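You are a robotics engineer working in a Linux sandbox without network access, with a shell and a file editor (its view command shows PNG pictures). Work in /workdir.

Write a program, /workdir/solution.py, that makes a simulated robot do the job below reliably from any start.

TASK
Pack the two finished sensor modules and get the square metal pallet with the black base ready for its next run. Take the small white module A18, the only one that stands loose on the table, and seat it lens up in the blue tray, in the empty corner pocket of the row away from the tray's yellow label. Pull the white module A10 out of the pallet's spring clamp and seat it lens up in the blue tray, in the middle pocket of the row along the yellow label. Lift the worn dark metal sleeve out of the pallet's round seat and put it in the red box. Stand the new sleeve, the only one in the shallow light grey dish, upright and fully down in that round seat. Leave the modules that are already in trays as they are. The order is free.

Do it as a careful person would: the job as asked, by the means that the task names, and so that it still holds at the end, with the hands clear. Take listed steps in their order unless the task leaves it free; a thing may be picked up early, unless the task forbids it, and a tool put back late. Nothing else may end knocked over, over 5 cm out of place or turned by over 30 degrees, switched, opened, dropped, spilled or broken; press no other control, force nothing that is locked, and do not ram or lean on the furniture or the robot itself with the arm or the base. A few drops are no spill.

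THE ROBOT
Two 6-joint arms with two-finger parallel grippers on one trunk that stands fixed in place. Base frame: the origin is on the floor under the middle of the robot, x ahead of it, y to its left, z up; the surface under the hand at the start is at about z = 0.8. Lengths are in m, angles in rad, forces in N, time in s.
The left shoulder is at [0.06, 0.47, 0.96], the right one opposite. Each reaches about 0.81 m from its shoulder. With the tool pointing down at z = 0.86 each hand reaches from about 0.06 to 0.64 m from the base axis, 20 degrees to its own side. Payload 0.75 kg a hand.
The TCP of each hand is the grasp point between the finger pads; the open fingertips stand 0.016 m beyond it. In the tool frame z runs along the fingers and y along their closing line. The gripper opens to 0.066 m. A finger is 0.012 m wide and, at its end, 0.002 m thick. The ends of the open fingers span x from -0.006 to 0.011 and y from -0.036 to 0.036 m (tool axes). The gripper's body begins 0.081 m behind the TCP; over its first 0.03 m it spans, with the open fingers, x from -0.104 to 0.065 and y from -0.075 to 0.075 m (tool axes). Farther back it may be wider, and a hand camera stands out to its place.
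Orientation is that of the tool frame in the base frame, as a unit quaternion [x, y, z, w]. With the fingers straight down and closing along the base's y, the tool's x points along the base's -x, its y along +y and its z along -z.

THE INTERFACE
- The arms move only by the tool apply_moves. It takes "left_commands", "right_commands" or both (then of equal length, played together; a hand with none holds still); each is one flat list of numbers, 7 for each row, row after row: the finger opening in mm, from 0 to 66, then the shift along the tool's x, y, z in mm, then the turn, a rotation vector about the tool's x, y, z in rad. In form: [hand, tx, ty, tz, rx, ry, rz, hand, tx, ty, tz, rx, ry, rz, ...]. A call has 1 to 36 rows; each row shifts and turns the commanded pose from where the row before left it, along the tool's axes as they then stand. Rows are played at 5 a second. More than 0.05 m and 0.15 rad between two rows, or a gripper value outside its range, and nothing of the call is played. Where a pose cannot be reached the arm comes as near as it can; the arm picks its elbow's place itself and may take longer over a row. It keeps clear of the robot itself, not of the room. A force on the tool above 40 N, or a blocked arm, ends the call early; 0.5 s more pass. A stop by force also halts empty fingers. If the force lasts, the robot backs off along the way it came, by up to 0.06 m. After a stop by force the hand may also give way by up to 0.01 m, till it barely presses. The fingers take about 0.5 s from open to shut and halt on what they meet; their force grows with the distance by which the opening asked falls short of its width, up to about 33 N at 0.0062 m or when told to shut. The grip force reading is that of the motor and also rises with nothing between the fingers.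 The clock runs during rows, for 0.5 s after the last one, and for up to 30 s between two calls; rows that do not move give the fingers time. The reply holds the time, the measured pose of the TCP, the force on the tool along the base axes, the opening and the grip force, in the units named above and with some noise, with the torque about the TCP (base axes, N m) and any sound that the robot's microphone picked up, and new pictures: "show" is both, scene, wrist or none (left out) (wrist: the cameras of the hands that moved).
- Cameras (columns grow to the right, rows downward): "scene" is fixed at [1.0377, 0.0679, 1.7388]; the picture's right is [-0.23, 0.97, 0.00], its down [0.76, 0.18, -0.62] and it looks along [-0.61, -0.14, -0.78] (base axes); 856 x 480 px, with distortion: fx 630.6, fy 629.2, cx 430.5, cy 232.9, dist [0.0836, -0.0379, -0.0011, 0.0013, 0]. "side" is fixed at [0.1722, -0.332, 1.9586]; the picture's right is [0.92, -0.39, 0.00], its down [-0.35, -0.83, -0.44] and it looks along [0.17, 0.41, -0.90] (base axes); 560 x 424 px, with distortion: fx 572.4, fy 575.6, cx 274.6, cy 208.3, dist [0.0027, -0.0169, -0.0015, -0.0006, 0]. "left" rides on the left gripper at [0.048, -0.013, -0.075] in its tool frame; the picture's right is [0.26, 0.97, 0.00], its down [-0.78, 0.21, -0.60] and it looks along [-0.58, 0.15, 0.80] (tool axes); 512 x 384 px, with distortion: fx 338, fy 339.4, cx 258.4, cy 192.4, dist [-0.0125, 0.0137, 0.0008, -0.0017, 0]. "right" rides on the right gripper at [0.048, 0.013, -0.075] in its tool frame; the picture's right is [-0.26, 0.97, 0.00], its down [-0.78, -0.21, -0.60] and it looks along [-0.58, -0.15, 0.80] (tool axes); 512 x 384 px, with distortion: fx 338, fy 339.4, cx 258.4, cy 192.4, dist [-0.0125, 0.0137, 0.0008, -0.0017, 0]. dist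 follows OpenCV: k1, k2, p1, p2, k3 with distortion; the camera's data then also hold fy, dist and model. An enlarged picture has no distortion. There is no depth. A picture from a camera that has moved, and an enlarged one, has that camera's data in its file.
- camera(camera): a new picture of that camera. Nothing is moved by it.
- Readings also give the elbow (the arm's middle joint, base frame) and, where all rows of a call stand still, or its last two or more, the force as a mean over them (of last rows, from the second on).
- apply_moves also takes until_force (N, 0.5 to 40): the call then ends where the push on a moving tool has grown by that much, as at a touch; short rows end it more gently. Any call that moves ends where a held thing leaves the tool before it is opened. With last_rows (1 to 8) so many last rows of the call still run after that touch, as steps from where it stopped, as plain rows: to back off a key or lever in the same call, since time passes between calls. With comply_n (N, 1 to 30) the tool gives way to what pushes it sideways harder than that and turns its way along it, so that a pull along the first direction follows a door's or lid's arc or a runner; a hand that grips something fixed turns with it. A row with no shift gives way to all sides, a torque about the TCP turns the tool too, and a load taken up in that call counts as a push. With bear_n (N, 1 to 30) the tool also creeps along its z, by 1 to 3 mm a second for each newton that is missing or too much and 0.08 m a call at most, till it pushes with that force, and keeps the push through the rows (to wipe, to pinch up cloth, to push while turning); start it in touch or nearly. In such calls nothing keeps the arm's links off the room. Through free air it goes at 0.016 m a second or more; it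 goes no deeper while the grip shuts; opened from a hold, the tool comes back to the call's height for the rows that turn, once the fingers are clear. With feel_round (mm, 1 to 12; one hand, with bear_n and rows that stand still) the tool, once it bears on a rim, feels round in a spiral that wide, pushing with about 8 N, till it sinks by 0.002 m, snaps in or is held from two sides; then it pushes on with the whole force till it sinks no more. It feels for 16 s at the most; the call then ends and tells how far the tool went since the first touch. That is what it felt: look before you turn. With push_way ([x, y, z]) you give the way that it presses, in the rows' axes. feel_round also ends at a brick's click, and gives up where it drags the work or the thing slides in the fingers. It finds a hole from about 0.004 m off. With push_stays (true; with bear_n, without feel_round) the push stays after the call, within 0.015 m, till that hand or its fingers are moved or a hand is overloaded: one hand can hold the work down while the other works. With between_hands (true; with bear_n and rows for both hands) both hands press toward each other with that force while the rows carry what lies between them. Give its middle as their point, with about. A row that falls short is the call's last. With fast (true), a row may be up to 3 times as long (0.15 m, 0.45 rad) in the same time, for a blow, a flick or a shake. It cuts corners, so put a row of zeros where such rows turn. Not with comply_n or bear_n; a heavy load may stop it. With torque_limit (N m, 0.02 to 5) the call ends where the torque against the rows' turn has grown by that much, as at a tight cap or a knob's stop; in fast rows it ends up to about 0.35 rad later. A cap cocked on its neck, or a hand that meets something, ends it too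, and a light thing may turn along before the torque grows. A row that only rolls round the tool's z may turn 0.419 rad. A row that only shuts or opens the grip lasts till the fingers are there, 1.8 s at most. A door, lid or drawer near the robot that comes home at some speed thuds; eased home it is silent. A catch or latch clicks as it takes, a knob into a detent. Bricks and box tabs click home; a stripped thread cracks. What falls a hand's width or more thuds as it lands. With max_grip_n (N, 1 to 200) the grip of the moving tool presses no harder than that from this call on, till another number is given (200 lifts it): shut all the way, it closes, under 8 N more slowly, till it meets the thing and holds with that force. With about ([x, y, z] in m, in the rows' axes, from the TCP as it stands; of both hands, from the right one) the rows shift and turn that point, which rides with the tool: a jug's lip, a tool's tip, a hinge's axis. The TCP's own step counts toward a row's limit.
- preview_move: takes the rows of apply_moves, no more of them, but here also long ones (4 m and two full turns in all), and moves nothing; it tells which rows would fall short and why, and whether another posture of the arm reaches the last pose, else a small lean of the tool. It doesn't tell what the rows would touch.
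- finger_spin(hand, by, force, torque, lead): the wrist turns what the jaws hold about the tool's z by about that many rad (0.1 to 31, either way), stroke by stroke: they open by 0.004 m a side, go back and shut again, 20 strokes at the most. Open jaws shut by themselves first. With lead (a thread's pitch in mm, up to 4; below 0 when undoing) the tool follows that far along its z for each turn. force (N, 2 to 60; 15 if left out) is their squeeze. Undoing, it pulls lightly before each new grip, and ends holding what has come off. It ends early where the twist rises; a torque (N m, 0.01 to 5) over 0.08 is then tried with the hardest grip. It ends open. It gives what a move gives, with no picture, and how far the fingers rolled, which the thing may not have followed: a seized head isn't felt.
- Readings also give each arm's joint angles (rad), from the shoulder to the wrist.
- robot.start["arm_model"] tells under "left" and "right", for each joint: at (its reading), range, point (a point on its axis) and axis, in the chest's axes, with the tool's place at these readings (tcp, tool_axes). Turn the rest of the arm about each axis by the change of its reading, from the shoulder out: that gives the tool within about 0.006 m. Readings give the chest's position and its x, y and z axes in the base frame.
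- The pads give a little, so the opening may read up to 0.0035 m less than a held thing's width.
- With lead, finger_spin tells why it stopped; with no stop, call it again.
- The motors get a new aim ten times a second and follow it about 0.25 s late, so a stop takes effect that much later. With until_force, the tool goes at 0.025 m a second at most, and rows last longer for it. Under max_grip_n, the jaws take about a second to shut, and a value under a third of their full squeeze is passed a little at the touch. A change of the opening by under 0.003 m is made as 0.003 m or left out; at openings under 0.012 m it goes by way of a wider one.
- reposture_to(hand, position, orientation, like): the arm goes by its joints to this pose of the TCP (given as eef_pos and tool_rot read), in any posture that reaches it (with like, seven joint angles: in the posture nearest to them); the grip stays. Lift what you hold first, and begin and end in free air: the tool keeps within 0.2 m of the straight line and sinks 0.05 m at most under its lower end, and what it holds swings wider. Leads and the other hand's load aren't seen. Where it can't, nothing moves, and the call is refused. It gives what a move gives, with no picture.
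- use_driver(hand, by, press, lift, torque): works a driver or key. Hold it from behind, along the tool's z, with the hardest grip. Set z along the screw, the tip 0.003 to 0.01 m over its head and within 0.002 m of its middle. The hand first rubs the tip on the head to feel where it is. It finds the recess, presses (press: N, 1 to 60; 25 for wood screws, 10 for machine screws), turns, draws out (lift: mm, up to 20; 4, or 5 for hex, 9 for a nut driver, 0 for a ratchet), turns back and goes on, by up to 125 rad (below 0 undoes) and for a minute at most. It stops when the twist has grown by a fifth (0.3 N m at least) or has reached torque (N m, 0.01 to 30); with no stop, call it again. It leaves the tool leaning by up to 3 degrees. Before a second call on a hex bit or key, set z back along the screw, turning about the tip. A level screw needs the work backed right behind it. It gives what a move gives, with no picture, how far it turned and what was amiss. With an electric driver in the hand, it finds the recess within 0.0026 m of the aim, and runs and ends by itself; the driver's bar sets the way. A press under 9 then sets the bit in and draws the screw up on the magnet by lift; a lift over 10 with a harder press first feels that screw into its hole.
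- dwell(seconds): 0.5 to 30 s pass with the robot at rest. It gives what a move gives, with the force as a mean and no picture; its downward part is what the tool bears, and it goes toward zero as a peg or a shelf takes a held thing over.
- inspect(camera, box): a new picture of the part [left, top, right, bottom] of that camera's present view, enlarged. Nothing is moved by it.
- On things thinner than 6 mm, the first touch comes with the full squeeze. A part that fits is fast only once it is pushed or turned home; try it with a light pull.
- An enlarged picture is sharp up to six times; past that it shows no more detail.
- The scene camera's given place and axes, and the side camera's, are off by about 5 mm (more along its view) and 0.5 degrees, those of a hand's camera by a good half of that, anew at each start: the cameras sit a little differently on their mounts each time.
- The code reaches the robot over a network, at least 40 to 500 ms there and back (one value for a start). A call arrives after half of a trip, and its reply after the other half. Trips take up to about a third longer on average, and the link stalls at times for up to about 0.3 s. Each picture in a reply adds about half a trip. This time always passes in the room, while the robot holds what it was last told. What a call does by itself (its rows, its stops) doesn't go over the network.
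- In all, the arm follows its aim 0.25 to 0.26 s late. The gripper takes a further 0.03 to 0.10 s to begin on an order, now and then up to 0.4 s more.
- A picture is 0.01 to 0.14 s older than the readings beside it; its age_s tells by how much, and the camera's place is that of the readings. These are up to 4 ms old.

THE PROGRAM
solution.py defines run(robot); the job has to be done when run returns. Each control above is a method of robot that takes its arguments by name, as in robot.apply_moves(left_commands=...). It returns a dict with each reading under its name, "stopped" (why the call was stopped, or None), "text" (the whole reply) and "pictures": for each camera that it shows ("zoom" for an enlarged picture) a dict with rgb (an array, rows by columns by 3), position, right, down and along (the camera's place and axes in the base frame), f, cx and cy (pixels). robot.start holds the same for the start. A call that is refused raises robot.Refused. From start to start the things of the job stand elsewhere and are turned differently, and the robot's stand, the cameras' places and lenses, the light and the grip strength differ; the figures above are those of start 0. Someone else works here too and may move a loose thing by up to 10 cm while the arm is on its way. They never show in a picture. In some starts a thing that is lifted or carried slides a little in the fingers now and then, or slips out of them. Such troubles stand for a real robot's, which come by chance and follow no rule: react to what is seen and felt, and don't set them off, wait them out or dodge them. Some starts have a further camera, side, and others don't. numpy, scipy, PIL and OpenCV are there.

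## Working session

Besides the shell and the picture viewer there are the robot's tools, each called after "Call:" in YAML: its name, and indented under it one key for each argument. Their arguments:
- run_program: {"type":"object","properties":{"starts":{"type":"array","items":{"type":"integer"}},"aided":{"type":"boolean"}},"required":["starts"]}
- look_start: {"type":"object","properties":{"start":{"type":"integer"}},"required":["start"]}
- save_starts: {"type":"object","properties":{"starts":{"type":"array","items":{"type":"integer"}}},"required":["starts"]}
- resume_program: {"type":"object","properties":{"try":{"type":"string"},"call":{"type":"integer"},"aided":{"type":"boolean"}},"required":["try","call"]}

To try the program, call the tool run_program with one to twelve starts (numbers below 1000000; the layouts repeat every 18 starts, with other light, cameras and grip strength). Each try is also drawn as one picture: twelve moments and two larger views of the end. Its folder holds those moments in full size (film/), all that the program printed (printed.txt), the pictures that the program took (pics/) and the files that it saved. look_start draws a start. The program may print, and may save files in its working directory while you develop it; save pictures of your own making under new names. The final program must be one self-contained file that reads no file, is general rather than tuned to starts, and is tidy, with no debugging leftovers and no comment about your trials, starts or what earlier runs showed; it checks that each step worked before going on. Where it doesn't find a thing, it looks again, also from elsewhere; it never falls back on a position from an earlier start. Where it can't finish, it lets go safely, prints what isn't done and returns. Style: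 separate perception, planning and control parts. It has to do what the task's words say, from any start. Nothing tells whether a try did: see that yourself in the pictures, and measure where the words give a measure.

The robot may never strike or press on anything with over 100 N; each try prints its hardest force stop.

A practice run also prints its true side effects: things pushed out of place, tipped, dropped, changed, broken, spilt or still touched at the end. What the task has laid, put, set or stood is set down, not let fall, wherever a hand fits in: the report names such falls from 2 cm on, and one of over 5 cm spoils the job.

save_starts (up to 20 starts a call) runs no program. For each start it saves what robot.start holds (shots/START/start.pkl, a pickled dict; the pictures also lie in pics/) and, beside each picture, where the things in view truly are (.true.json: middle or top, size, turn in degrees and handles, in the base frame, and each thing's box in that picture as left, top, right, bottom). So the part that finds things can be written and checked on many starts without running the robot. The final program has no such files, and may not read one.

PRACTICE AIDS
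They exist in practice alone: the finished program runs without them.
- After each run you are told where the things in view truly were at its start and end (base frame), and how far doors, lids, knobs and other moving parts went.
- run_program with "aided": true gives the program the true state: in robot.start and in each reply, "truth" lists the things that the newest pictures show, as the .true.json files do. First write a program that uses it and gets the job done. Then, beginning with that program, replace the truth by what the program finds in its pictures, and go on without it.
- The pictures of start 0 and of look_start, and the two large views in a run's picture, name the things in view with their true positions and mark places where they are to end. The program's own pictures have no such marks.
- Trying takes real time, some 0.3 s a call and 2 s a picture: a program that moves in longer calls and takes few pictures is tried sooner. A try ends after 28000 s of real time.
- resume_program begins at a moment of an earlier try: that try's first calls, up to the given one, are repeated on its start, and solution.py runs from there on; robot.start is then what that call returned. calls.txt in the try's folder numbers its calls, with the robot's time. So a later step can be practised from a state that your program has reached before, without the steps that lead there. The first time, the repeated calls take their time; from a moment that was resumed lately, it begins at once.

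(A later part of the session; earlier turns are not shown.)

```bash
cd /workdir; cat src/p3b_kinematics.py src/p4_perception.py
```

```text
# ======================================================================== kinematics

SIDES = ("left", "right")
SHOULDER = {"left": np.array([0.06, 0.47, 0.96]), "right": np.array([0.06, -0.47, 0.96])}
UPPER_ARM, FOREARM, HAND = np.array([0.05955, 0, 0.3]), 0.3, 0.1998
STRAIGHT_ELBOW = math.atan2(UPPER_ARM[0], UPPER_ARM[2])
LOWEST = np.array([-3.05, -1.81, STRAIGHT_ELBOW + 0.15, -3.05, 0.15, -3.05])
HIGHEST = np.array([3.05, 1.22, 3.1, 3.05, 2.19, 3.05])
POINTING_DOWN = np.diag([-1.0, 1.0, -1.0])


def turned(axis, angles):
    return Rotation.from_rotvec(np.reshape(angles, (-1, 1)) * axis).as_matrix().reshape(np.shape(angles) + (3, 3))


def links(side, q):
    """Poses of upper arm, forearm and tool for joint angles of any array shape."""
    q = np.moveaxis(np.asarray(q, float), -1, 0)
    frames = np.tile(np.eye(4), (3,) + q[0].shape + (1, 1))
    upper = turned(EZ, q[0]) @ turned(EY, q[1])
    fore = upper @ turned(EY, q[2])
    tool = fore @ turned(EZ, q[3]) @ turned(EY, q[4]) @ turned(EZ, q[5])
    elbow = SHOULDER[side] + upper @ UPPER_ARM
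    frames[..., :3, :3] = upper, fore, tool
    frames[0, ..., :3, 3], frames[1, ..., :3, 3] = SHOULDER[side], elbow
    frames[2, ..., :3, 3] = elbow + FOREARM * fore[..., 2] + HAND * tool[..., 2]
    return frames


def forward(side, q):
    return links(side, q)[2]


def jacobian(side, q):
    """How the tool moves, in its own axes, with each joint."""
    T = forward(side, q)
    return np.array([difference(T, moved) for moved in forward(side, q + 1e-4 * np.eye(6))]).T / 1e-4


def joints_for(side, T):
    """Joint angles, elbow up, for tool poses of any array shape; out of reach, the elbow is straight."""
    x, y, z = np.moveaxis(T[..., :3, 3] - HAND * T[..., :3, 2] - SHOULDER[side], -1, 0)
    upper = np.linalg.norm(UPPER_ARM)
    bend = np.arccos(np.clip((x * x + y * y + z * z - upper ** 2 - FOREARM ** 2) / (2 * upper * FOREARM), -1, 1))
    waist, elbow = np.arctan2(y, x), bend + STRAIGHT_ELBOW
    shoulder = (np.arctan2(np.hypot(x, y), z) - STRAIGHT_ELBOW
                - np.arctan2(FOREARM * np.sin(bend), upper + FOREARM * np.cos(bend)))
    M = np.swapaxes(turned(EZ, waist) @ turned(EY, shoulder + elbow), -1, -2) @ T[..., :3, :3]
    return np.stack([waist, shoulder, elbow, np.arctan2(M[..., 1, 2], M[..., 0, 2]),
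                     np.arccos(np.clip(M[..., 2, 2], -1, 1)), np.arctan2(M[..., 2, 1], -M[..., 2, 0])], axis=-1)


def within_limits(q, margin=0.0):
    return ((q >= LOWEST + margin) & (q <= HIGHEST - margin)).all(axis=-1)


def read_joints(side, reply):
    """The six joint angles of a reply, made finer by the reading of the tool's place."""
    q = np.array(reply[side + "_joint angles"], float)[[0, 1, 3, 4, 5, 6]]
    q *= (-1, 1, 1, -1, 1, -1) if side == "left" else 1
    T = forward(side, q)
    J = T[:3, :3] @ jacobian(side, q)[:3]
    miss = np.array(reply[side + "_eef_pos"]) - T[:3, 3]
    return q + J.T @ np.linalg.solve(J @ J.T + 0.02 * np.eye(3), miss)


# ======================================================================== perception

class View:
    """A picture with its camera. Other bodies that stand in the way go into `screens`."""

    def __init__(self, picture, camera=None):
        self.camera = camera
        self.rgb = np.asarray(picture["rgb"])
        axes = np.array([picture["right"], picture["down"], picture["along"]], float).T
        u, _, vt = np.linalg.svd(axes)
        self.pose = pose(picture["position"], u @ vt)
        self.focal = np.array([picture["f"], picture.get("fy", picture["f"])], float)
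        self.centre = np.array([picture["cx"], picture["cy"]], float) - 0.5
        self.lens = np.array(picture.get("dist", np.zeros(5)), float)
        self.size = np.array(self.rgb.shape[1::-1])
        self.tones = np.log(self.rgb.astype(np.float32) + 20)
        self.screens = []
        self._slopes = {}

    def project(self, points):
        """Pixels of points, and their depths."""
        local = (np.asarray(points, float) - self.pose[:3, 3]) @ self.pose[:3, :3]
        depth = local[..., 2]
        x, y = np.clip(np.moveaxis(local[..., :2], -1, 0) / np.maximum(depth, 1e-4), -5, 5)
        k1, k2, p1, p2, k3 = self.lens
        r2 = np.minimum(x * x + y * y, 1.3)
        radial = 1 + r2 * (k1 + r2 * (k2 + r2 * k3))
        bent = np.stack([x * radial + 2 * p1 * x * y + p2 * (r2 + 2 * x * x),
                         y * radial + 2 * p2 * x * y + p1 * (r2 + 2 * y * y)], axis=-1)
        return bent * self.focal + self.centre, depth

    def on_level(self, pixels, z):
        """Where the lines of sight through these pixels meet the level z."""
        matrix = np.array([[self.focal[0], 0, self.centre[0]], [0, self.focal[1], self.centre[1]], [0, 0, 1]])
        flat = cv2.undistortPoints(np.asarray(pixels, float).reshape(-1, 1, 2), matrix, self.lens)[:, 0]
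        rays = np.c_[flat, np.ones(len(flat))] @ self.pose[:3, :3].T
        eye = self.pose[:3, 3]
        return eye + rays * ((z - eye[2]) / np.minimum(rays[:, 2], -0.05))[:, None]

    def inside(self, pixels, margin=2):
        return ((pixels >= margin) & (pixels <= self.size - 1 - margin)).all(axis=-1)

    def screened(self, points):
        hidden = np.zeros(len(points), bool)
        for solid in self.screens:
            hidden |= solid.hides(self.pose[:3, 3], points, 0.4 * MM)
        return hidden

    def slopes(self, blur):
        """Steps of the tones along the columns and the rows, for edges of this width."""
        if blur not in self._slopes:
            soft = cv2.GaussianBlur(self.tones, (0, 0), blur)
            gain = 2.5 * math.hypot(blur, 1.0) / 8
            self._slopes[blur] = (cv2.Sobel(soft, cv2.CV_32F, 1, 0) * gain,
                                  cv2.Sobel(soft, cv2.CV_32F, 0, 1) * gain)
        return self._slopes[blur]


def sample(image, pixels):
    """The image's values at pixels of any array shape."""
    flat = pixels.reshape(-1, 2).astype(np.float32)
    padded = np.vstack([flat, np.zeros((-len(flat) % 512, 2), np.float32)]).reshape(-1, 512, 2)
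    values = cv2.remap(image, padded, None, cv2.INTER_LINEAR, borderMode=cv2.BORDER_CONSTANT)
    return values.reshape(padded.shape[0] * 512, -1)[:len(flat)].reshape(pixels.shape[:-1] + (-1,))


def thinned(items, most):
    return items[np.linspace(0, len(items) - 1, most).astype(int)] if len(items) > most else items


class Outline:
    """The edge points of a shape that a view shows, with the shape at a given pose."""

    def __init__(self, view, shape, T, most=700, blur=1.0, clipped=True):
        eye = apply(inverse(T), view.pose[:3, 3])
        rows = shape.edges_from(eye)
        sight = unit(eye - rows[:, :3])
        keep = np.abs((sight * rows[:, 3:6]).sum(axis=1)) < 0.93
        keep &= (sight * rows[:, 6:9]).sum(axis=1) * rows[:, 12] >= 0.08 * np.abs(rows[:, 12])
        pixels, depth = view.project(apply(T, rows[:, :3]))
        keep = np.flatnonzero(keep & (rows[:, 13] * view.focal[0] > 2.2 * blur * depth))
        keep = thinned(keep, 3 * most)
        for solid in shape.solids:
            keep = keep[~solid.hides(eye, rows[keep, :3] + 0.3 * MM * sight[keep], -0.15 * MM)]
        whole = max(len(keep), 1)
        if clipped:
            keep = keep[(depth[keep] > 0.03) & view.inside(pixels[keep], 3)]
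            keep = keep[~view.screened(apply(T, rows[keep, :3]))]
        rows, self.share = rows[thinned(keep, most)], len(keep) / whole
        self.view, self.rows, self.tones = view, rows, rows[:, 9:12]
        self.place(T)

    def __len__(self):
        return len(self.rows)

    def place(self, T):
        self.points = apply(T, self.rows[:, :3])
        self.pixels, self.depth = self.view.project(self.points)
        along, outward = (self.view.project(apply(T, self.rows[:, :3] + 1e-4 * self.rows[:, k:k + 3]))[0]
                          - self.pixels for k in (3, 6))
        normals = unit(along[:, ::-1] * (1, -1))
        self.normals = normals * np.where((normals * outward).sum(axis=1) < 0, -1, 1)[:, None]

    def steps(self, pixels, blur):
        """Step of the tones across each edge point (points, trials, 2), and how large it is along."""
        gx, gy = (sample(image, pixels) for image in self.view.slopes(blur))
        nx, ny = self.normals.T[:, :, None, None].astype(np.float32)
        across, along = gx * nx + gy * ny, gx * ny - gy * nx
        signed = -(across * self.tones[:, None].astype(np.float32)).sum(axis=2)
        across = np.where(self.tones.any(axis=1)[:, None], signed, np.linalg.norm(across, axis=2))
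        return across, np.linalg.norm(along, axis=2)

    def likeness(self, pixels, blur):
        """From about -1 to 1: how well the picture shows each edge point at each trial pixel."""
        across, along = self.steps(pixels, blur)
        return (across - along) / (np.abs(across) + along + 0.15)

    def matches(self, reach, blur=0.8):
        """For each point, how far out along its normal the picture's edge lies, and a weight."""
        offsets = np.arange(-math.ceil(2.5 * reach) - 1, math.ceil(2.5 * reach) + 1.01, 0.5)
        across, along = self.steps(self.pixels[:, None] + offsets[:, None] * self.normals[:, None], blur)
        before, here, after = across[:, :-2], across[:, 1:-1], across[:, 2:]
        peak = (here > before) & (here >= after) & (here > 0.04)
        found = offsets[1:-1] + 0.25 * (after - before) / np.maximum(2 * here - before - after, 1e-6)
        clear = np.clip((here - along[:, 1:-1]) / (np.abs(here) + 0.15), 0, 1)
        weight = np.where(peak, clear ** 2 * np.exp(-0.5 * np.minimum((found / reach) ** 2, 60)), 0)
        total = weight.sum(axis=1)
        return (weight * np.where(peak, found, 0)).sum(axis=1) / (total + 1e-9), total / (total + 0.15)

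    def gradients(self, T):
        """How each point moves along its normal, in pixels, with a small motion of the shape."""
        view = self.view
        local = apply(inverse(view.pose), self.points)
        depth = np.maximum(local[:, 2], 0.02)
        pull = self.normals * view.focal / depth[:, None]
        pull = np.c_[pull, -(pull * local[:, :2]).sum(axis=1) / depth]
        pull = pull @ view.pose[:3, :3].T @ T[:3, :3]
        return np.c_[pull, np.cross(self.rows[:, :3], pull)]


class Fit:
    """A pose with its covariance; how well, how many and what share of the edge points are seen there."""

    def __init__(self, T, covariance, score=0.0, count=0, share=0.0):
        self.pose, self.covariance, self.score, self.count, self.share = T, covariance, score, count, share

    @property
    def evidence(self):
        return self.score * math.sqrt(self.share)


def refine(view, shape, prior, start=None, reach=4.0):
    """Pulls the shape's edges onto the picture's, weighed against the prior."""
    T = prior.pose if start is None else start
    belief = np.linalg.inv(prior.covariance)
    information = belief
    for width in np.geomspace(reach, 0.9, 4):
        outline = Outline(view, shape, T)
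        if len(outline) < 12:
            return Fit(prior.pose, prior.covariance)
        noise = np.hypot(1.2, 0.4 * MM * view.focal[0] / outline.depth)
        for _ in range(3):
            offsets, weights = outline.matches(width)
            J = outline.gradients(T)
            weighted = J.T * (weights / noise ** 2)
            information = belief + weighted @ J
            T = T @ twist(np.linalg.solve(information, weighted @ offsets - belief @ difference(prior.pose, T)))
            outline.place(T)
    score = outline.likeness(outline.pixels[:, None], 1.0).mean()
    return Fit(T, np.linalg.inv(information), float(score), len(outline), outline.share)


def best_shifts(view, shape, T, reach, blur, count=1):
    """Slides the shape's outline over the picture; the best (likeness, pose) pairs."""
    outline = Outline(view, shape, T, most=160, blur=blur)
    if len(outline) < 12:
        return []
    line = np.arange(-math.ceil(reach / blur), math.ceil(reach / blur) + 1) * blur
    shifts = np.stack(np.meshgrid(line, line), axis=-1)
    scores = outline.likeness(outline.pixels[:, None] + shifts.reshape(1, -1, 2), blur).mean(axis=0)
    scores = scores.reshape(shifts.shape[:2])
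    peaks = np.argwhere(scores >= cv2.dilate(scores, np.ones((3, 3))))
    peaks = peaks[np.argsort(-scores[tuple(peaks.T)])[:count]]
    scale = outline.depth.mean() / view.focal
    return [(scores[i, j], shifted(T, view.pose[:3, :2] @ (shifts[i, j] * scale))) for i, j in peaks]


def locate(view, shape, prior):
    """The best fit of a shape within the reach of the prior."""
    T, C = prior.pose, prior.covariance
    outline = Outline(view, shape, T, most=60, clipped=False)
    if not len(outline) or not view.inside(outline.pixels, -150).any():
        return Fit(T, C)
    J = outline.gradients(T)[view.inside(outline.pixels, -150)]
    doubt = min(math.sqrt(np.percentile(((J @ C) * J).sum(axis=1), 80)), 50)
    starts, blur = [T], 1.0
    if doubt > 1.5:
        size = np.ptp(np.clip(outline.pixels, 0, view.size), axis=0).max() / 2
        blur = float(np.clip(round(min(doubt / 2, size / 12), 0), 1, 3))
        centre = outline.rows[:, :3].mean(axis=0)
        variances, axes = np.linalg.eigh(C[3:, 3:])
        found = best_shifts(view, shape, T, 3 * doubt, blur, 2)
        for variance, axis in zip(variances[1:], axes.T[1:]):
            step = 2.5 * blur / max(size, 10)
            for angle in np.arange(step, min(2.2 * math.sqrt(variance), 5.5 * step), step):
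                for turn in (angle * axis, -angle * axis):
                    about_centre = pose(centre) @ pose(rotation=rot(turn)) @ pose(-centre)
                    found += best_shifts(view, shape, T @ about_centre, 3 * doubt, blur)
        starts += [start for _, start in sorted(found, key=lambda pair: -pair[0])[:3]]
    belief = np.linalg.inv(C)

    def merit(fit):
        step = difference(T, fit.pose)
        return fit.evidence - 0.002 * step @ belief @ step

    return max((refine(view, shape, prior, start, 2 * blur) for start in starts), key=merit)


def overhead(view, xs, ys, z, cell):
    """The view redrawn as if the camera looked straight down, and which of its pixels are real."""
    eye = view.pose[:3, 3]
    x, y = np.meshgrid(np.arange(*xs, cell), np.arange(*ys, cell), indexing="ij")
    pixels, depth = view.project(np.stack([x, y, np.full_like(x, z)], axis=-1))
    shrink = cell * view.focal[0] / max(np.median(depth), 0.1)
    soft = cv2.GaussianBlur(view.rgb, (0, 0), 0.4 * shrink) if shrink > 1.2 else view.rgb
    picture = {"rgb": cv2.remap(soft, pixels.astype(np.float32), None, cv2.INTER_LINEAR),
               "position": eye, "right": EY, "down": EX, "along": -EZ, "f": (eye[2] - z) / cell,
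               "cx": (eye[1] - ys[0]) / cell + 0.5, "cy": (eye[0] - xs[0]) / cell + 0.5}
    real = (view.inside(pixels) & (depth > 0.03)).astype(np.uint8)
    return View(picture), cv2.erode(real, np.ones((7, 7), np.uint8)).astype(np.float32)


def sweep(view, kind, stance, xs, ys, count):
    """Tries a thing at every place and turn within an area; the likeliest poses, best first."""
    cell = float(np.clip(kind.radius / 28, 0.9 * MM, 3 * MM))
    rim = kind.radius + 0.02 + kind.middle[2]
    z = TABLE + stance[2, 3] + kind.middle[2]
    flat, real = overhead(view, (xs[0] - rim, xs[1] + rim), (ys[0] - rim, ys[1] + rim), z, cell)
    gx, gy = flat.slopes(1.1)
    pad = int(rim / cell)
    maps = {}

    def likeness_map(sector, tone):
        if (sector, tone) not in maps:
            nx, ny = math.cos(sector * math.pi / 8), math.sin(sector * math.pi / 8)
            across, along = gx * nx + gy * ny, np.linalg.norm(gx * ny - gy * nx, axis=2)
            across = -(across @ np.float32(tone)) if any(tone) else np.linalg.norm(across, axis=2)
            maps[sector, tone] = np.pad(real * (across - along) / (np.abs(across) + along + 0.15), pad)
        return maps[sector, tone]

    tile = 0.35 * (view.pose[2, 3] - z)
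    turns = np.arange(0, kind.period, 3 * cell / kind.radius) if kind.period else [0.0]
    found = []
    borders = [np.linspace(*span, math.ceil((span[1] - span[0]) / tile) + 1) for span in (xs, ys)]
    for (x0, x1), (y0, y1) in itertools.product(*(zip(line, line[1:]) for line in borders)):
        rows, columns = (math.ceil(span / 2 / cell) for span in (x1 - x0, y1 - y0))
        for turn in turns:
            T = standing((x0 + x1) / 2, (y0 + y1) / 2, turn) @ stance
            outline = Outline(flat, kind.shape, T, most=110, clipped=False)
            sectors = np.round(np.arctan2(*outline.normals.T[::-1]) * 8 / math.pi).astype(int) % 16
            total = np.zeros((2 * rows + 1, 2 * columns + 1), np.float32)
            for (u, v), sector, tone in zip(np.round(outline.pixels).astype(int) + pad, sectors, outline.tones):
                part = likeness_map(sector, tuple(tone))[max(v - rows, 0):v + rows + 1,
                                                         max(u - columns, 0):u + columns + 1]
                if part.shape == total.shape:
                    total += part
            peaks = np.argwhere(total >= cv2.dilate(total, np.ones((9, 9))))
            for i, j in peaks[np.argsort(-total[tuple(peaks.T)])[:count]]:
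                found.append((total[i, j] / max(len(outline), 40),
                              shifted(T, ((i - rows) * cell, (j - columns) * cell, 0))))
    best = []
    for score, T in sorted(found, key=lambda pair: -pair[0]):
        near = [other for other in best if np.linalg.norm(other[:3, 3] - T[:3, 3]) < 0.6 * kind.radius]
        if len(near) < 3 and all(np.linalg.norm(difference(other, T)[3:]) > 25 * DEG for other in near):
            best.append(T)
        if len(best) == count:
            break
    return best


def search(view, kind, xs, ys, stances=(np.eye(4),), count=8):
    """Fits of a thing anywhere within an area, the best first."""
    flips = np.arange(0, kind.period, kind.sought.period) if kind.period else [0]
    starts = [T @ standing(0, 0, flip, 0) for stance in stances
              for T in sweep(view, kind.sought, stance, xs, ys, count) for flip in flips]
    fits = [refine(view, kind.shape, Fit(T, resting(T, 0.01, 6 * DEG, 0.004, 0.5 * DEG)), reach=2.5) for T in starts]
    return sorted(fits, key=lambda fit: -fit.evidence)


def looks_blue(view, T):
    pixels, _ = view.project(apply(T, [(x, y, 5 * MM) for x in (-0.04, 0, 0.05) for y in (-0.07, -0.027, 0.027, 0.07)]))
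    return np.percentile(sample(view.tones, pixels) @ (-1, 0, 1), 60) > 0.35


def bare_table(view):
    """Mask of the pixels that show the table and nothing on it."""
    gx, gy = view.slopes(1.0)
    smooth = ~cv2.dilate(np.uint8((gx * gx + gy * gy).sum(axis=2) > 0.17 ** 2), np.ones((3, 3))).astype(bool)
    tones = cv2.GaussianBlur(view.tones, (0, 0), 1.5)
    grid = np.stack(np.meshgrid(np.arange(0.3, 0.7, 0.01), np.arange(-0.4, 0.5, 0.01), TABLE), axis=-1)
    pixels, depth = view.project(grid.reshape(-1, 3))
    u, v = pixels[view.inside(pixels)].astype(int).T
    if smooth[v, u].sum() < 50:
        return np.zeros(smooth.shape, np.uint8)
    change = tones - np.median(tones[v, u][smooth[v, u]], axis=0)
    level = change.mean(axis=2)
    smooth &= (level > -0.6) & (np.linalg.norm(change - level[..., None], axis=2) < 0.13)
    _, labels, stats, _ = cv2.connectedComponentsWithStats(np.uint8(smooth), connectivity=4)
    wide = stats[:, cv2.CC_STAT_AREA] * (np.median(depth) / view.focal[0]) ** 2 > 0.07 ** 2
    bare = cv2.dilate(np.uint8(wide[labels] & smooth), np.ones((5, 5)))
    return cv2.morphologyEx(bare, cv2.MORPH_CLOSE, np.ones((5, 5)))


def covered(view, solids):
    """Mask of the pixels that these bodies cover."""
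    mask = np.zeros(view.rgb.shape[:2], np.uint8)
    for solid in solids:
        pixels, depth = view.project(solid.corners)
        if depth.min() > 0.005:
            cv2.fillConvexPoly(mask, cv2.convexHull(np.round(pixels).astype(np.int32)), 1)
    return mask


def bare_around(view, bare, places):
    """For each place, the share of a ring round it that shows bare table, of what no screen hides."""
    angles = np.arange(24) * math.pi / 12
    ring = np.asarray(places)[:, None, :2] + 0.036 * np.c_[np.cos(angles), np.sin(angles)]
    pixels, _ = view.project(np.dstack([ring, np.full(ring.shape[:2], TABLE)]))
    open_ = view.inside(pixels) & (sample(np.float32(covered(view, view.screens)), pixels)[..., 0] < 0.5)
    return (sample(np.float32(bare), pixels)[..., 0] * open_).sum(axis=1) / (open_.sum(axis=1) + 3)


def dark_spots(view, xs, ys):
    """Places and strengths of small dark things, such as a lens or a sleeve, that no screen explains."""
    cell = 1.5 * MM
    flat, real = overhead(view, xs, ys, TABLE + 0.014, cell)
    level = cv2.GaussianBlur(flat.tones.mean(axis=2), (0, 0), 1.8)
    depth = cv2.morphologyEx(level, cv2.MORPH_BLACKHAT, np.ones((17, 17)))
    depth *= real * (1 - covered(flat, view.screens))
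    peaks = np.argwhere((depth >= cv2.dilate(depth, np.ones((21, 21)))) & (depth > 0.2))
    return peaks * cell + (xs[0], ys[0]), depth[tuple(peaks.T)]


class Clutter:
    """A map of the table: where it was seen bare, and how high unknown things may stand on it."""

    CELL, CORNER, CELLS, TALLEST = 0.01, np.array([0.15, -0.7]), (75, 140), 0.09

    def __init__(self):
        self.places = self.CORNER + (np.moveaxis(np.indices(self.CELLS), 0, -1) + 0.5) * self.CELL
        self.bare = np.zeros(self.CELLS, bool)
        self.bound = np.full(self.CELLS, self.TALLEST, np.float32)
        self.suspect = np.zeros(self.CELLS, bool)
        self.heights = np.zeros(self.CELLS, np.float32)

    def add(self, view, known_solids):
        bare = np.float32(bare_table(view))
        known = np.float32(cv2.dilate(covered(view, view.screens + known_solids), np.ones((17, 17))))
        filled = np.ones(self.CELLS, bool)
        for height in np.arange(0, self.TALLEST, 0.01):
            pixels, _ = view.project(np.dstack([self.places, np.full(self.CELLS, TABLE + height)]))
            empty, explained = (sample(mask, pixels)[..., 0] > 0.5 for mask in (bare, known))
            if height == 0:
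                self.bare |= empty & ~explained
                self.suspect |= view.inside(pixels) & ~empty & ~explained
            self.bound[filled & empty] = np.minimum(self.bound[filled & empty], height)
            filled &= ~empty
        heights = cv2.morphologyEx(self.bound * self.suspect, cv2.MORPH_OPEN, np.ones((2, 2)), anchor=(0, 0))
        self.heights = cv2.dilate(heights, np.ones((3, 3)))

    def at(self, layer, points):
        cells = np.clip(((points[..., :2] - self.CORNER) / self.CELL).astype(int), 0, np.array(self.CELLS) - 1)
        return layer[cells[..., 0], cells[..., 1]]
```

```bash
cd /workdir; cat src/p5_world.py src/p6_planning.py
```

```text
class Belief:
    """A Kalman filter over named poses and vectors.

    `ties` are dicts {name: matrix}, which give some error as a sum over the errors of the named values.
    """

    def __init__(self):
        self.values, self.spans, self.covariance = {}, {}, np.zeros((0, 0))

    def __getitem__(self, name):
        return self.values[name]

    def _matrix(self, ties, rows):
        H = np.zeros((rows, len(self.covariance)))
        for name, matrix in ties.items():
            H[:, self.spans[name]] = matrix
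        return H

    def set(self, name, value, covariance, ties=None):
        size = len(covariance)
        if name not in self.spans:
            self.spans[name] = slice(len(self.covariance), len(self.covariance) + size)
            self.covariance = np.pad(self.covariance, (0, size))
        span, H = self.spans[name], self._matrix(ties or {}, size)
        shared = H @ self.covariance
        self.covariance[span], self.covariance[:, span] = shared, shared.T
        self.covariance[span, span] = shared @ H.T + covariance
        self.values[name] = value

    def loosen(self, name, covariance):
        self.covariance[self.spans[name], self.spans[name]] += covariance

    def covariance_of(self, ties):
        H = self._matrix(ties, 6)
        return H @ self.covariance @ H.T

    def learn(self, ties, before, step, after):
        """Takes in that the tied error, so far of covariance `before`, is `step` with covariance `after`."""
        gain = self.covariance @ self._matrix(ties, 6).T @ np.linalg.inv(before)
        self.covariance -= gain @ (before - after) @ gain.T
        self.covariance = (self.covariance + self.covariance.T) / 2
        change = gain @ step
        for name, value in self.values.items():
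            part = change[self.spans[name]]
            self.values[name] = value @ twist(part) if value.ndim == 2 else value + part


def resting(T, shift, turn, sink=0.2 * MM, lean=0.15 * DEG):
    """Covariance, in a thing's axes, of its pose on a level surface."""
    A = adjoint(pose(rotation=T[:3, :3].T))
    return A @ spread((shift, shift, sink), (lean, lean, turn)) @ A.T


class Hand:
    """What is known of one arm: its last reading, its camera's mount and what it holds."""

    def __init__(self, side, start):
        self.side = side
        self.joints, self.opening = read_joints(side, start), start[side + "_opening"]
        self.mount = inverse(forward(side, self.joints)) @ View(start["pictures"][side]).pose
        self.calibrated = False
        self.held, self.hold = None, None
        self.palm = palm_solids(side)


class World:
    """Where the things and the hands truly are, as far as the pictures tell.

    The error of each arm is modelled as six joint offsets and a shift of its shoulder.
    """

    SEEN = 0.2

    def __init__(self, start):
        self.belief = Belief()
        self.kinds, self.hosts, self.clutter = {}, {}, Clutter()
        self.hands = {side: Hand(side, start) for side in SIDES}
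        self.given = {name: View(start["pictures"][name]).pose for name in ("scene", "side")
                      if name in start["pictures"]}
        for side in SIDES:
            deviations = np.r_[np.array([1.0, 1.0, 1.5, 3.0, 3.0, 3.0]) * DEG, np.full(3, 4 * MM)]
            self.belief.set(side, np.zeros(9), np.diag(deviations ** 2))
        for name, T in self.given.items():
            self.belief.set(name, T, spread((5 * MM, 5 * MM, 8 * MM), 0.5 * DEG))

    def __getitem__(self, name):
        for side, hand in self.hands.items():
            if hand.held == name:
                return self.tool(side) @ hand.hold.pose
        return self.belief[name]

    def __contains__(self, name):
        return name in self.kinds

    # ---- the arms

    def frames(self, side, q=None):
        """True poses of upper arm, forearm and tool at these readings."""
        error = self.belief[side]
        return pose(error[6:]) @ links(side, (self.hands[side].joints if q is None else q) + error[:6])

    def tool(self, side, q=None):
        return self.frames(side, q)[2]

    def joints_for(self, side, T):
        """The readings at which the tool truly has these poses."""
        error = self.belief[side]
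        return joints_for(side, pose(-error[6:]) @ T) - error[:6]

    def take_reading(self, reply):
        for side, hand in self.hands.items():
            joints = read_joints(side, reply)
            way = np.abs(joints - hand.joints)
            if way.max() > 0.002:
                drift = np.r_[0.0008 + 0.01 * way + 0.003 * way[:5].max(), np.full(3, 0.0002 + 0.002 * way.max())]
                self.belief.loosen(side, np.diag(drift ** 2))
            hand.joints, hand.opening = joints, reply[side + "_opening"]

    def arm_solids(self, side):
        hand, (upper, fore, tool) = self.hands[side], self.frames(side)
        return [solid.moved(tool) for solid in hand.palm + finger_solids(hand.opening)] + [
            Solid.box((-35, 85), (-50, 50), (-60, 330)).moved(upper),
            Solid.box((-30, 30), (-45, 45), (-30, 320)).moved(fore)]

    # ---- the things

    def lying_about(self):
        return [name for name in self.kinds if all(hand.held != name for hand in self.hands.values())]

    def hulls(self, but=None):
        return [solid.moved(self[name]) for name in self.lying_about() if name != but
                for solid in self.kinds[name].hull]

    def enter(self, name, kind, T, covariance, host=None):
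        """Notes a thing; one that rests on a host shares the host's error."""
        ties = {host: adjoint(inverse(T) @ self[host])} if host else None
        self.kinds[name], self.hosts[name] = kind, host
        self.belief.set(name, T, covariance, ties)

    def guests(self, host):
        """The kinds of the things that rest on a host, and their poses on it."""
        return {name: (self.kinds[name], inverse(self.belief[host]) @ self[name])
                for name in self.lying_about() if self.hosts[name] == host}

    def forget(self, name):
        self.kinds.pop(name, None)

    # ---- the cameras

    def view(self, camera, picture):
        view = View(picture, camera)
        self.aim(view)
        return view

    def aim(self, view, but=None):
        """Gives the view its camera's pose as now believed, and the bodies in its way."""
        hand = self.hands.get(view.camera)
        if hand:
            tool = self.tool(hand.side)
            view.pose = tool @ hand.mount
            view.screens = [solid.moved(tool) for solid in finger_solids(hand.opening)]
        else:
            view.pose = self.belief[view.camera]
            view.screens = [solid for side in SIDES for solid in self.arm_solids(side)]
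        for name, kind in self.kinds.items():
            if name != but:
                view.screens += [solid.moved(self[name]) for solid in kind.shape.solids]

    def camera_ties(self, camera, T):
        """How the camera's error seems to move a thing at T."""
        if camera in self.given:
            return {camera: -adjoint(inverse(T) @ self.belief[camera])}
        tool = self.tool(camera)
        J = np.c_[jacobian(camera, self.hands[camera].joints + self.belief[camera][:6]),
                  np.vstack([tool[:3, :3].T, np.zeros((3, 3))])]
        return {camera: -adjoint(inverse(T) @ tool) @ J}

    def try_pose(self, view, kind, T, covariance, ties=None):
        """Fits a thing that may be at T, without believing it yet."""
        ties = {**self.camera_ties(view.camera, T), **(ties or {})}
        blur = spread(0.15 * MM + 0.002 * kind.radius, (1 * MM / kind.radius + 0.01) * 0.1)
        prior = Fit(T, self.belief.covariance_of(ties) + covariance + blur)
        return prior, locate(view, kind.shape, prior), ties

    def observe(self, view, name, least=SEEN):
        """Looks for a known thing near its believed pose, and learns from it if it is seen."""
        self.aim(view, but=name)
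        prior, fit, ties = self.try_pose(view, self.kinds[name], self[name], 0, {name: np.eye(6)})
        if fit.score >= least and fit.count >= 25:
            self.belief.learn(ties, prior.covariance, difference(prior.pose, fit.pose), fit.covariance)
            seen = inverse(view.pose) @ fit.pose
            self.aim(view, but=name)
            rest = difference(inverse(view.pose) @ self[name], seen)
            if np.linalg.norm(difference(prior.pose, fit.pose)[:3]) > 4 * MM:
                self.belief.learn(ties, prior.covariance, rest, prior.covariance)
        return fit

    def calibrate(self, view):
        """Finds how the camera sits on its hand, from the outlines of the empty fingers."""
        hand = self.hands[view.camera]
        view.pose, view.screens = hand.mount, []
        A = adjoint(hand.mount)
        prior = Fit(np.eye(4), A @ spread(3 * MM, 0.3 * DEG) @ A.T)
        fit = locate(view, finger_shape(hand.opening), prior)
        if fit.score > 0.45:
            hand.mount, hand.calibrated = inverse(fit.pose) @ hand.mount, True
        self.aim(view)
        return fit

    def observe_held(self, view, slip=0.3 * MM, swing=0.6 * DEG):
        """Measures how the held thing sits between the fingers; it may have slid and swung by so much."""
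        hand = self.hands[view.camera]
        self.aim(view, but=hand.held)
        tool = self.tool(hand.side)
        A = adjoint(inverse(hand.hold.pose) @ pose(TIP))
        drift = A @ spread(np.array([1, 0.15, 1]) * slip, np.array([0.3, 1, 0.3]) * swing) @ A.T
        fit = locate(view, self.kinds[hand.held].shape, Fit(tool @ hand.hold.pose, hand.hold.covariance + drift))
        fit.pose = inverse(tool) @ fit.pose
        return fit


# ======================================================================== planning

class Trouble(Exception):
    """A step did not come out as it should."""


class Place:
    """Where a thing is to stand: a pose on a host, or on the table, with a rim of some height round it."""

    def __init__(self, host, stance, rim=0.0, leeway=5 * MM):
        self.host, self.stance, self.rim, self.leeway = host, stance, rim, leeway

    def pose(self, world):
        return world[self.host] @ self.stance if self.host else self.stance

    def turned(self, angle):
        return Place(self.host, self.stance @ standing(0, 0, angle, 0), self.rim, self.leeway)


class Grasp:
    """An arm, the pose of its tool in a thing's frame, and the thing's width between the fingers."""

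    def __init__(self, side, T, width, cost=0.0):
        self.side, self.pose, self.width, self.cost = side, T, width, cost


def grasps_of(kind):
    """The ways to take a thing with the fingertips: a module by its body or, at need, by its lens tube."""
    if kind is MODULE:
        ways = [(turn, (0, 0, 5.3), 34 if turn % 180 else 22, 0) for turn in range(0, 360, 90)]
        ways += [(turn, (LENS, 0, 19), 9.6, 3) for turn in range(0, 360, 20)]
    else:
        ways = [(0, (0, 0, 10), 14.6, 0)]
    grasps = []
    for side, (turn, lowest, width, cost), tilt in itertools.product(SIDES, ways, np.arange(-50, 51, 5) * DEG):
        R = rot(turn * DEG * EZ) @ rot(tilt * EY) @ POINTING_DOWN
        tip = (lowest + 5 * abs(math.sin(tilt)) * EZ) * MM
        grasps.append(Grasp(side, pose(tip - R @ TIP, R), width * MM, cost))
    return grasps


def backed(T, distance):
    return T @ pose(-distance * EZ)


def surface_points(solids, spacing):
    points = []
    for solid in solids:
        for corners in solid.corners[ConvexHull(solid.corners).simplices]:
            n = math.ceil(1.5 * np.linalg.norm(corners - np.roll(corners, 1, axis=0), axis=1).max() / spacing)
            points.append(np.array([(i, j, n - i - j) for i in range(n + 1) for j in range(n + 1 - i)]) @ corners / n)
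    points = np.vstack(points)
    spaced = points[np.unique(np.round(points / spacing), axis=0, return_index=True)[1]]
    return np.vstack([spaced] + [solid.corners for solid in solids])


FINGER_POINTS = np.vstack([surface_points(finger_solids(0)[:1], 4 * MM), surface_points(finger_solids(0)[1:2], 9 * MM)])
PALM_POINTS = {side: surface_points(palm_solids(side), 14 * MM) for side in SIDES}


class Room:
    """Tells how freely one arm stands among the things."""

    def __init__(self, world, side, opening, but=None):
        self.world, self.side = world, side
        self.solids = [PLATFORM] + world.arm_solids(SIDES[side == "left"]) + world.hulls(but)
        self.bounds = np.array([(solid.corners.min(axis=0), solid.corners.max(axis=0)) for solid in self.solids])
        finger = FINGER_POINTS + opening / 2 * EY
        self.points = np.vstack([finger, finger * (1, -1, 1), PALM_POINTS[side]])
        hand = world.hands[side]
        if hand.held and hand.held != but:
            self.points = np.vstack([self.points, apply(hand.hold.pose, world.kinds[hand.held].corners)])
        self.depths = np.maximum(TIP[2] - self.points[:, 2], 0)
        self.margins = np.r_[0.4 * MM + 0.05 * self.depths, np.full(8, 0.06)]
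        self.at_tips = np.r_[self.depths < 12 * MM, np.zeros(8, bool)]

    def slack(self, q):
        """Spare room at the fingertips and at the rest of the arm, and the room above unknown things."""
        _, fore, tool = self.world.frames(self.side, q)
        points = np.vstack([apply(tool, self.points), apply(fore, np.linspace(0, FOREARM, 8)[:, None] * EZ)])
        heights = points[:, 2] - TABLE
        distances = heights.copy()
        near = ((self.bounds[:, 0] < points.max(axis=0) + 0.1) & (self.bounds[:, 1] > points.min(axis=0) - 0.1)).all(axis=1)
        for index in np.flatnonzero(near):
            close = points[:, 2] - self.margins < self.bounds[index, 1, 2] + 0.04
            distances[close] = np.minimum(distances[close], self.solids[index].distance(points[close]))
        distances -= self.margins
        unknown = self.world.clutter.at(self.world.clutter.heights, points)
        return (distances[self.at_tips].min(), distances[~self.at_tips].min(),
                np.where(unknown > 0, heights - unknown, 1).min())

    def crowding(self, q, wanted):
        """From 0, with the wanted room all round, to 1 where the arm is about to touch something."""
        tips, rest, above = self.slack(q)
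        return max(0, 1 - min(tips, rest) / wanted, min(0.7, 0.6 - above / 0.025))


def in_reach(q):
    return within_limits(q, 0.08) & (q[..., 2] > STRAIGHT_ELBOW + 0.36)


def between(corners, step):
    """Joint angles along straight stretches between the corners, at most `step` apart."""
    return np.vstack([corners[0]] + [np.linspace(a, b, math.ceil(np.abs(b - a).max() / step + 1e-9) + 1)[1:]
                                     for a, b in zip(corners, corners[1:])])


class Planner:
    """Chooses grasps, places to put a thing down on the way, viewpoints and routes."""

    BACK, LIFT, SPREAD, DETOUR = 0.05, 0.035, 13 * MM, 6.0

    def __init__(self, world):
        self.world = world
        self.random = np.random.default_rng(0)

    def _awkwardness(self, side, T):
        """What it costs to work at tool poses of any array shape, leaving the things aside."""
        q = self.world.joints_for(side, np.stack([T, backed(T, self.BACK), shifted(T, self.LIFT * EZ)]))
        tilt = np.arccos(np.clip(-T[..., 2, 2], -1, 1))
        sight = unit(TIP - self.world.hands[side].mount[:3, 3])
        grazing = np.arccos(np.clip(-T[..., 2, :3] @ sight, -1, 1))
        stretch = np.maximum(0.75 + STRAIGHT_ELBOW - q[..., 2].min(axis=0), 0)
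        cost = ((tilt / (28 * DEG)) ** 2 + (stretch / 0.3) ** 2 + (np.maximum(grazing - 45 * DEG, 0) / (25 * DEG)) ** 2
                + 0.03 * q[0, ..., 5] ** 2 + 0.5 * np.maximum(np.abs(q[0, ..., 3]) - 0.5, 0))
        return np.where(in_reach(q).all(axis=0) & (tilt < 62 * DEG) & (np.abs(T[..., 2, 1]) < 0.3), cost, np.inf)

    def _tightness(self, room, T):
        """What it costs to work at a tool pose for the things that stand round it."""
        poses = np.stack([T, backed(T, 0.4 * self.BACK), backed(T, self.BACK), shifted(T, self.LIFT * EZ)])
        least = np.full(3, np.inf)
        for q in self.world.joints_for(room.side, poses):
            least = np.minimum(least, room.slack(q))
            if least[1] < 0 or least[0] < -1.5 * MM:
                return np.inf
        tips, rest, above = least
        return max(-tips, 0) / MM + 3 * max(1 - rest / (9 * MM), 0) ** 2 + min(max(0.005 - above, 0) / 0.005, 5)

    def _free_spots(self, name):
        """Places on the bare table, well away from the things and within the ground that they span."""
        world, clutter = self.world, self.world.clutter
        corners = {other: apply(world[other], world.kinds[other].corners) for other in world.lying_about()}
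        ground = ConvexHull(np.vstack([points[points[:, 2] < TABLE + 0.01, :2] for points in corners.values()]))
        free = cv2.erode(np.uint8(clutter.bare), np.ones((7, 7))).astype(bool)[::3, ::3]
        spots = np.c_[clutter.places[::3, ::3][free], np.full(free.sum(), TABLE + 2 * MM)]
        spots = spots[(spots[:, :2] @ ground.equations[:, :2].T + ground.equations[:, 2]).max(axis=1) < 0]
        for other in set(corners) - {name}:
            for solid in world.kinds[other].hull:
                spots = spots[solid.moved(world[other]).distance(spots) > 0.04]
        places = [Place(None, standing(x, y)) for x, y, _ in thinned(spots, 24)] + [Place("pallet", PALLET_TOP)]
        turns = np.arange(0, 360, 30) * DEG if world.kinds[name].period else [0]
        return [place.turned(turn) for place in places for turn in turns]

    def carriage(self, name, goal):
        """The next grasp for a thing, and where to put it with that: at the goal, or where it can be taken anew."""
        world = self.world
        grasps = grasps_of(world.kinds[name])
        holder = next((hand for hand in world.hands.values() if hand.held == name), None)
        if holder:
            grasps.insert(0, Grasp(holder.side, inverse(holder.hold.pose), holder.opening))
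        places = [Place(None, world[name]), goal] + self._free_spots(name)
        if world.kinds[name].period:
            turns = np.array([(0, math.pi * (place is goal)) for place in places])
        else:
            turns = np.tile(np.arange(0, 360, 15) * DEG, (len(places), 1))
        poses = np.array([[place.turned(turn).pose(world) for turn in row] for place, row in zip(places, turns)])
        costs = np.full((len(grasps),) + turns.shape, np.inf)
        for grasp, row in zip(grasps, costs):
            row[:2] = self._awkwardness(grasp.side, poses[:2] @ grasp.pose) + grasp.cost
            if np.isfinite(row).any() or holder and grasp is grasps[0]:
                row[2:] = self._awkwardness(grasp.side, poses[2:] @ grasp.pose) + grasp.cost
        checked = np.zeros(costs.shape, bool)
        if holder:
            costs[1:, 0], costs[0, 0], checked[0, 0] = np.inf, 0, True
        rooms = {(grasp.side, grasp.width): None for grasp in grasps}
        rooms = {(side, width): Room(world, side, width + self.SPREAD, name) for side, width in rooms}
        while True:
            best = costs.min(axis=2)
            there, onward = best[:, :1] + best, best + best[:, 1:2] + self.DETOUR
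            onward[:, 1] = 0
            totals = there.min(axis=0) + onward.min(axis=0)
            stop = 1 + totals[1:].argmin()
            if not np.isfinite(totals[stop]):
                raise Trouble(f"no way to bring {name} to its place")
            first, second = there[:, stop].argmin(), onward[:, stop].argmin()
            legs = [(first, 0), (first, stop)] + [(second, stop), (second, 1)] * int(stop > 1)
            legs = [(g, p, costs[g, p].argmin()) for g, p in legs]
            if all(checked[leg] for leg in legs):
                break
            for g, p, t in legs:
                if not checked[g, p, t]:
                    costs[g, p, t] += self._tightness(rooms[grasps[g].side, grasps[g].width], poses[p, t] @ grasps[g].pose)
                    checked[g, p, t] = True
        grasp, taken, put = grasps[first], turns[legs[0][1:]], turns[legs[1][1:]]
        return Grasp(grasp.side, standing(0, 0, taken, 0) @ grasp.pose, grasp.width), places[stop].turned(put - taken)

    def room(self, side):
        return Room(self.world, side, self.world.hands[side].opening)

    def roomiest(self, side, poses, costs, wanted):
        """The joints for the cheapest of these tool poses, counting in how crowded they are."""
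        room, best = self.room(side), (np.inf, None)
        joints = self.world.joints_for(side, np.array(poses))
        for index in np.argsort(costs):
            if costs[index] < best[0] and in_reach(joints[index]):
                crowding = room.crowding(joints[index], wanted)
                if crowding < 1 and costs[index] + 5 * crowding < best[0]:
                    best = costs[index] + 5 * crowding, joints[index]
        if best[1] is None:
            raise Trouble(f"no free place for the {side} hand")
        return best[1]

    def standoff(self, side, T):
        """Joints for a pose near T that leaves room for what is not yet known."""
        shifts = np.array(list(itertools.product(*[np.arange(-3, 4) * 0.012] * 2, (0, 0.012, 0.03))))
        return self.roomiest(side, [shifted(T, shift) for shift in shifts], np.linalg.norm(shifts, axis=1) / 0.02, 0.022)

    def viewpoint(self, side, point, distance):
        """Joints at which the hand's camera has a free view of a point."""
        hand = self.world.hands[side]
        sight = hand.mount[:3, :3] @ unit([0, -0.2, 1])
        outward = unit((point - SHOULDER[side]) * (1, 1, 0))
        solids = self.room(side).solids
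        poses, costs = [], []
        for yaw, tilt, scale in itertools.product(np.arange(12) * 30 * DEG, np.arange(4) * 15 * DEG, (1, 1.3, 1.7)):
            R = rot(tilt * np.cross(outward, EZ)) @ rot(yaw * EZ) @ POINTING_DOWN
            eye = point - scale * distance * R @ sight
            if not any(solid.hides(eye, point[None] + 0.03 * EZ, 0)[0] for solid in solids):
                poses.append(pose(eye - R @ hand.mount[:3, 3], R))
                travel = np.abs(self.world.joints_for(side, poses[-1]) - hand.joints).max()
                costs.append((angle_between(R @ sight, -EZ) / (35 * DEG)) ** 2 + 3 * (scale - 1) + 0.3 * travel)
        if not poses:
            raise Trouble("no free view")
        return self.roomiest(side, poses, costs, 0.04)

    def _detours(self, side, start, end):
        def aside(share, up, inward):
            T = self.world.tool(side, start + share * (end - start))
            toward = unit((SHOULDER[side] - T[:3, 3]) * (1, 1, 0))
            return np.clip(self.world.joints_for(side, shifted(T, up * EZ + inward * toward)), LOWEST + 0.1, HIGHEST - 0.1)

        yield [start, end]
        for up, inward in itertools.product((0.015, 0.035, 0.06, 0.1, 0.16), (0, 0.04, 0.1, 0.18)):
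            for shares in ((0.5,), (0,), (1,), (0, 1), (0.2, 0.8)):
                yield [start] + [aside(share, up, inward) for share in shares] + [end]

    def _scatter(self, start, end):
        for _ in range(150):
            sway = self.random.normal(size=(2, 6)) * (0.3, 0.3, 0.4, 0.15, 0.3, 0.3) * self.random.uniform(0.2, 1)
            yield [start, *np.clip(np.array([start, end]) + sway, LOWEST + 0.1, HIGHEST - 0.1), end]

    def route(self, side, end):
        """Corners, as joint angles, of a short way to the end that keeps clear of everything."""
        room, start = self.room(side), self.world.hands[side].joints
        ends = [room.crowding(q, 0.025) for q in (start, end)]

        def length(corners):
            tips = self.world.tool(side, between(corners, 0.3))[:, :3, 3]
            return np.linalg.norm(np.diff(tips, axis=0), axis=1).sum() + 0.02 * np.abs(np.diff(corners, axis=0)).sum()

        best = (np.inf, None)
        for candidates in (self._detours(side, start, end), self._scatter(start, end)):
            for cost, corners in sorted(((length(corners), corners) for corners in candidates), key=lambda pair: pair[0]):
                if cost >= best[0]:
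                    break
                path = between(corners, 0.04)
                for q in path[self.random.permutation(len(path))]:
                    crowding = room.crowding(q, 0.025)
                    allowed = max(0.85, *(at - 2 * np.abs(q - near).max() + 0.05 for at, near in zip(ends, (start, end))))
                    cost += np.inf if crowding > allowed else 0.12 * crowding ** 2
                    if cost >= best[0]:
                        break
                else:
                    best = cost, corners
            if best[1] is not None:
                return best[1]
        raise Trouble(f"no free way for the {side} arm")
```

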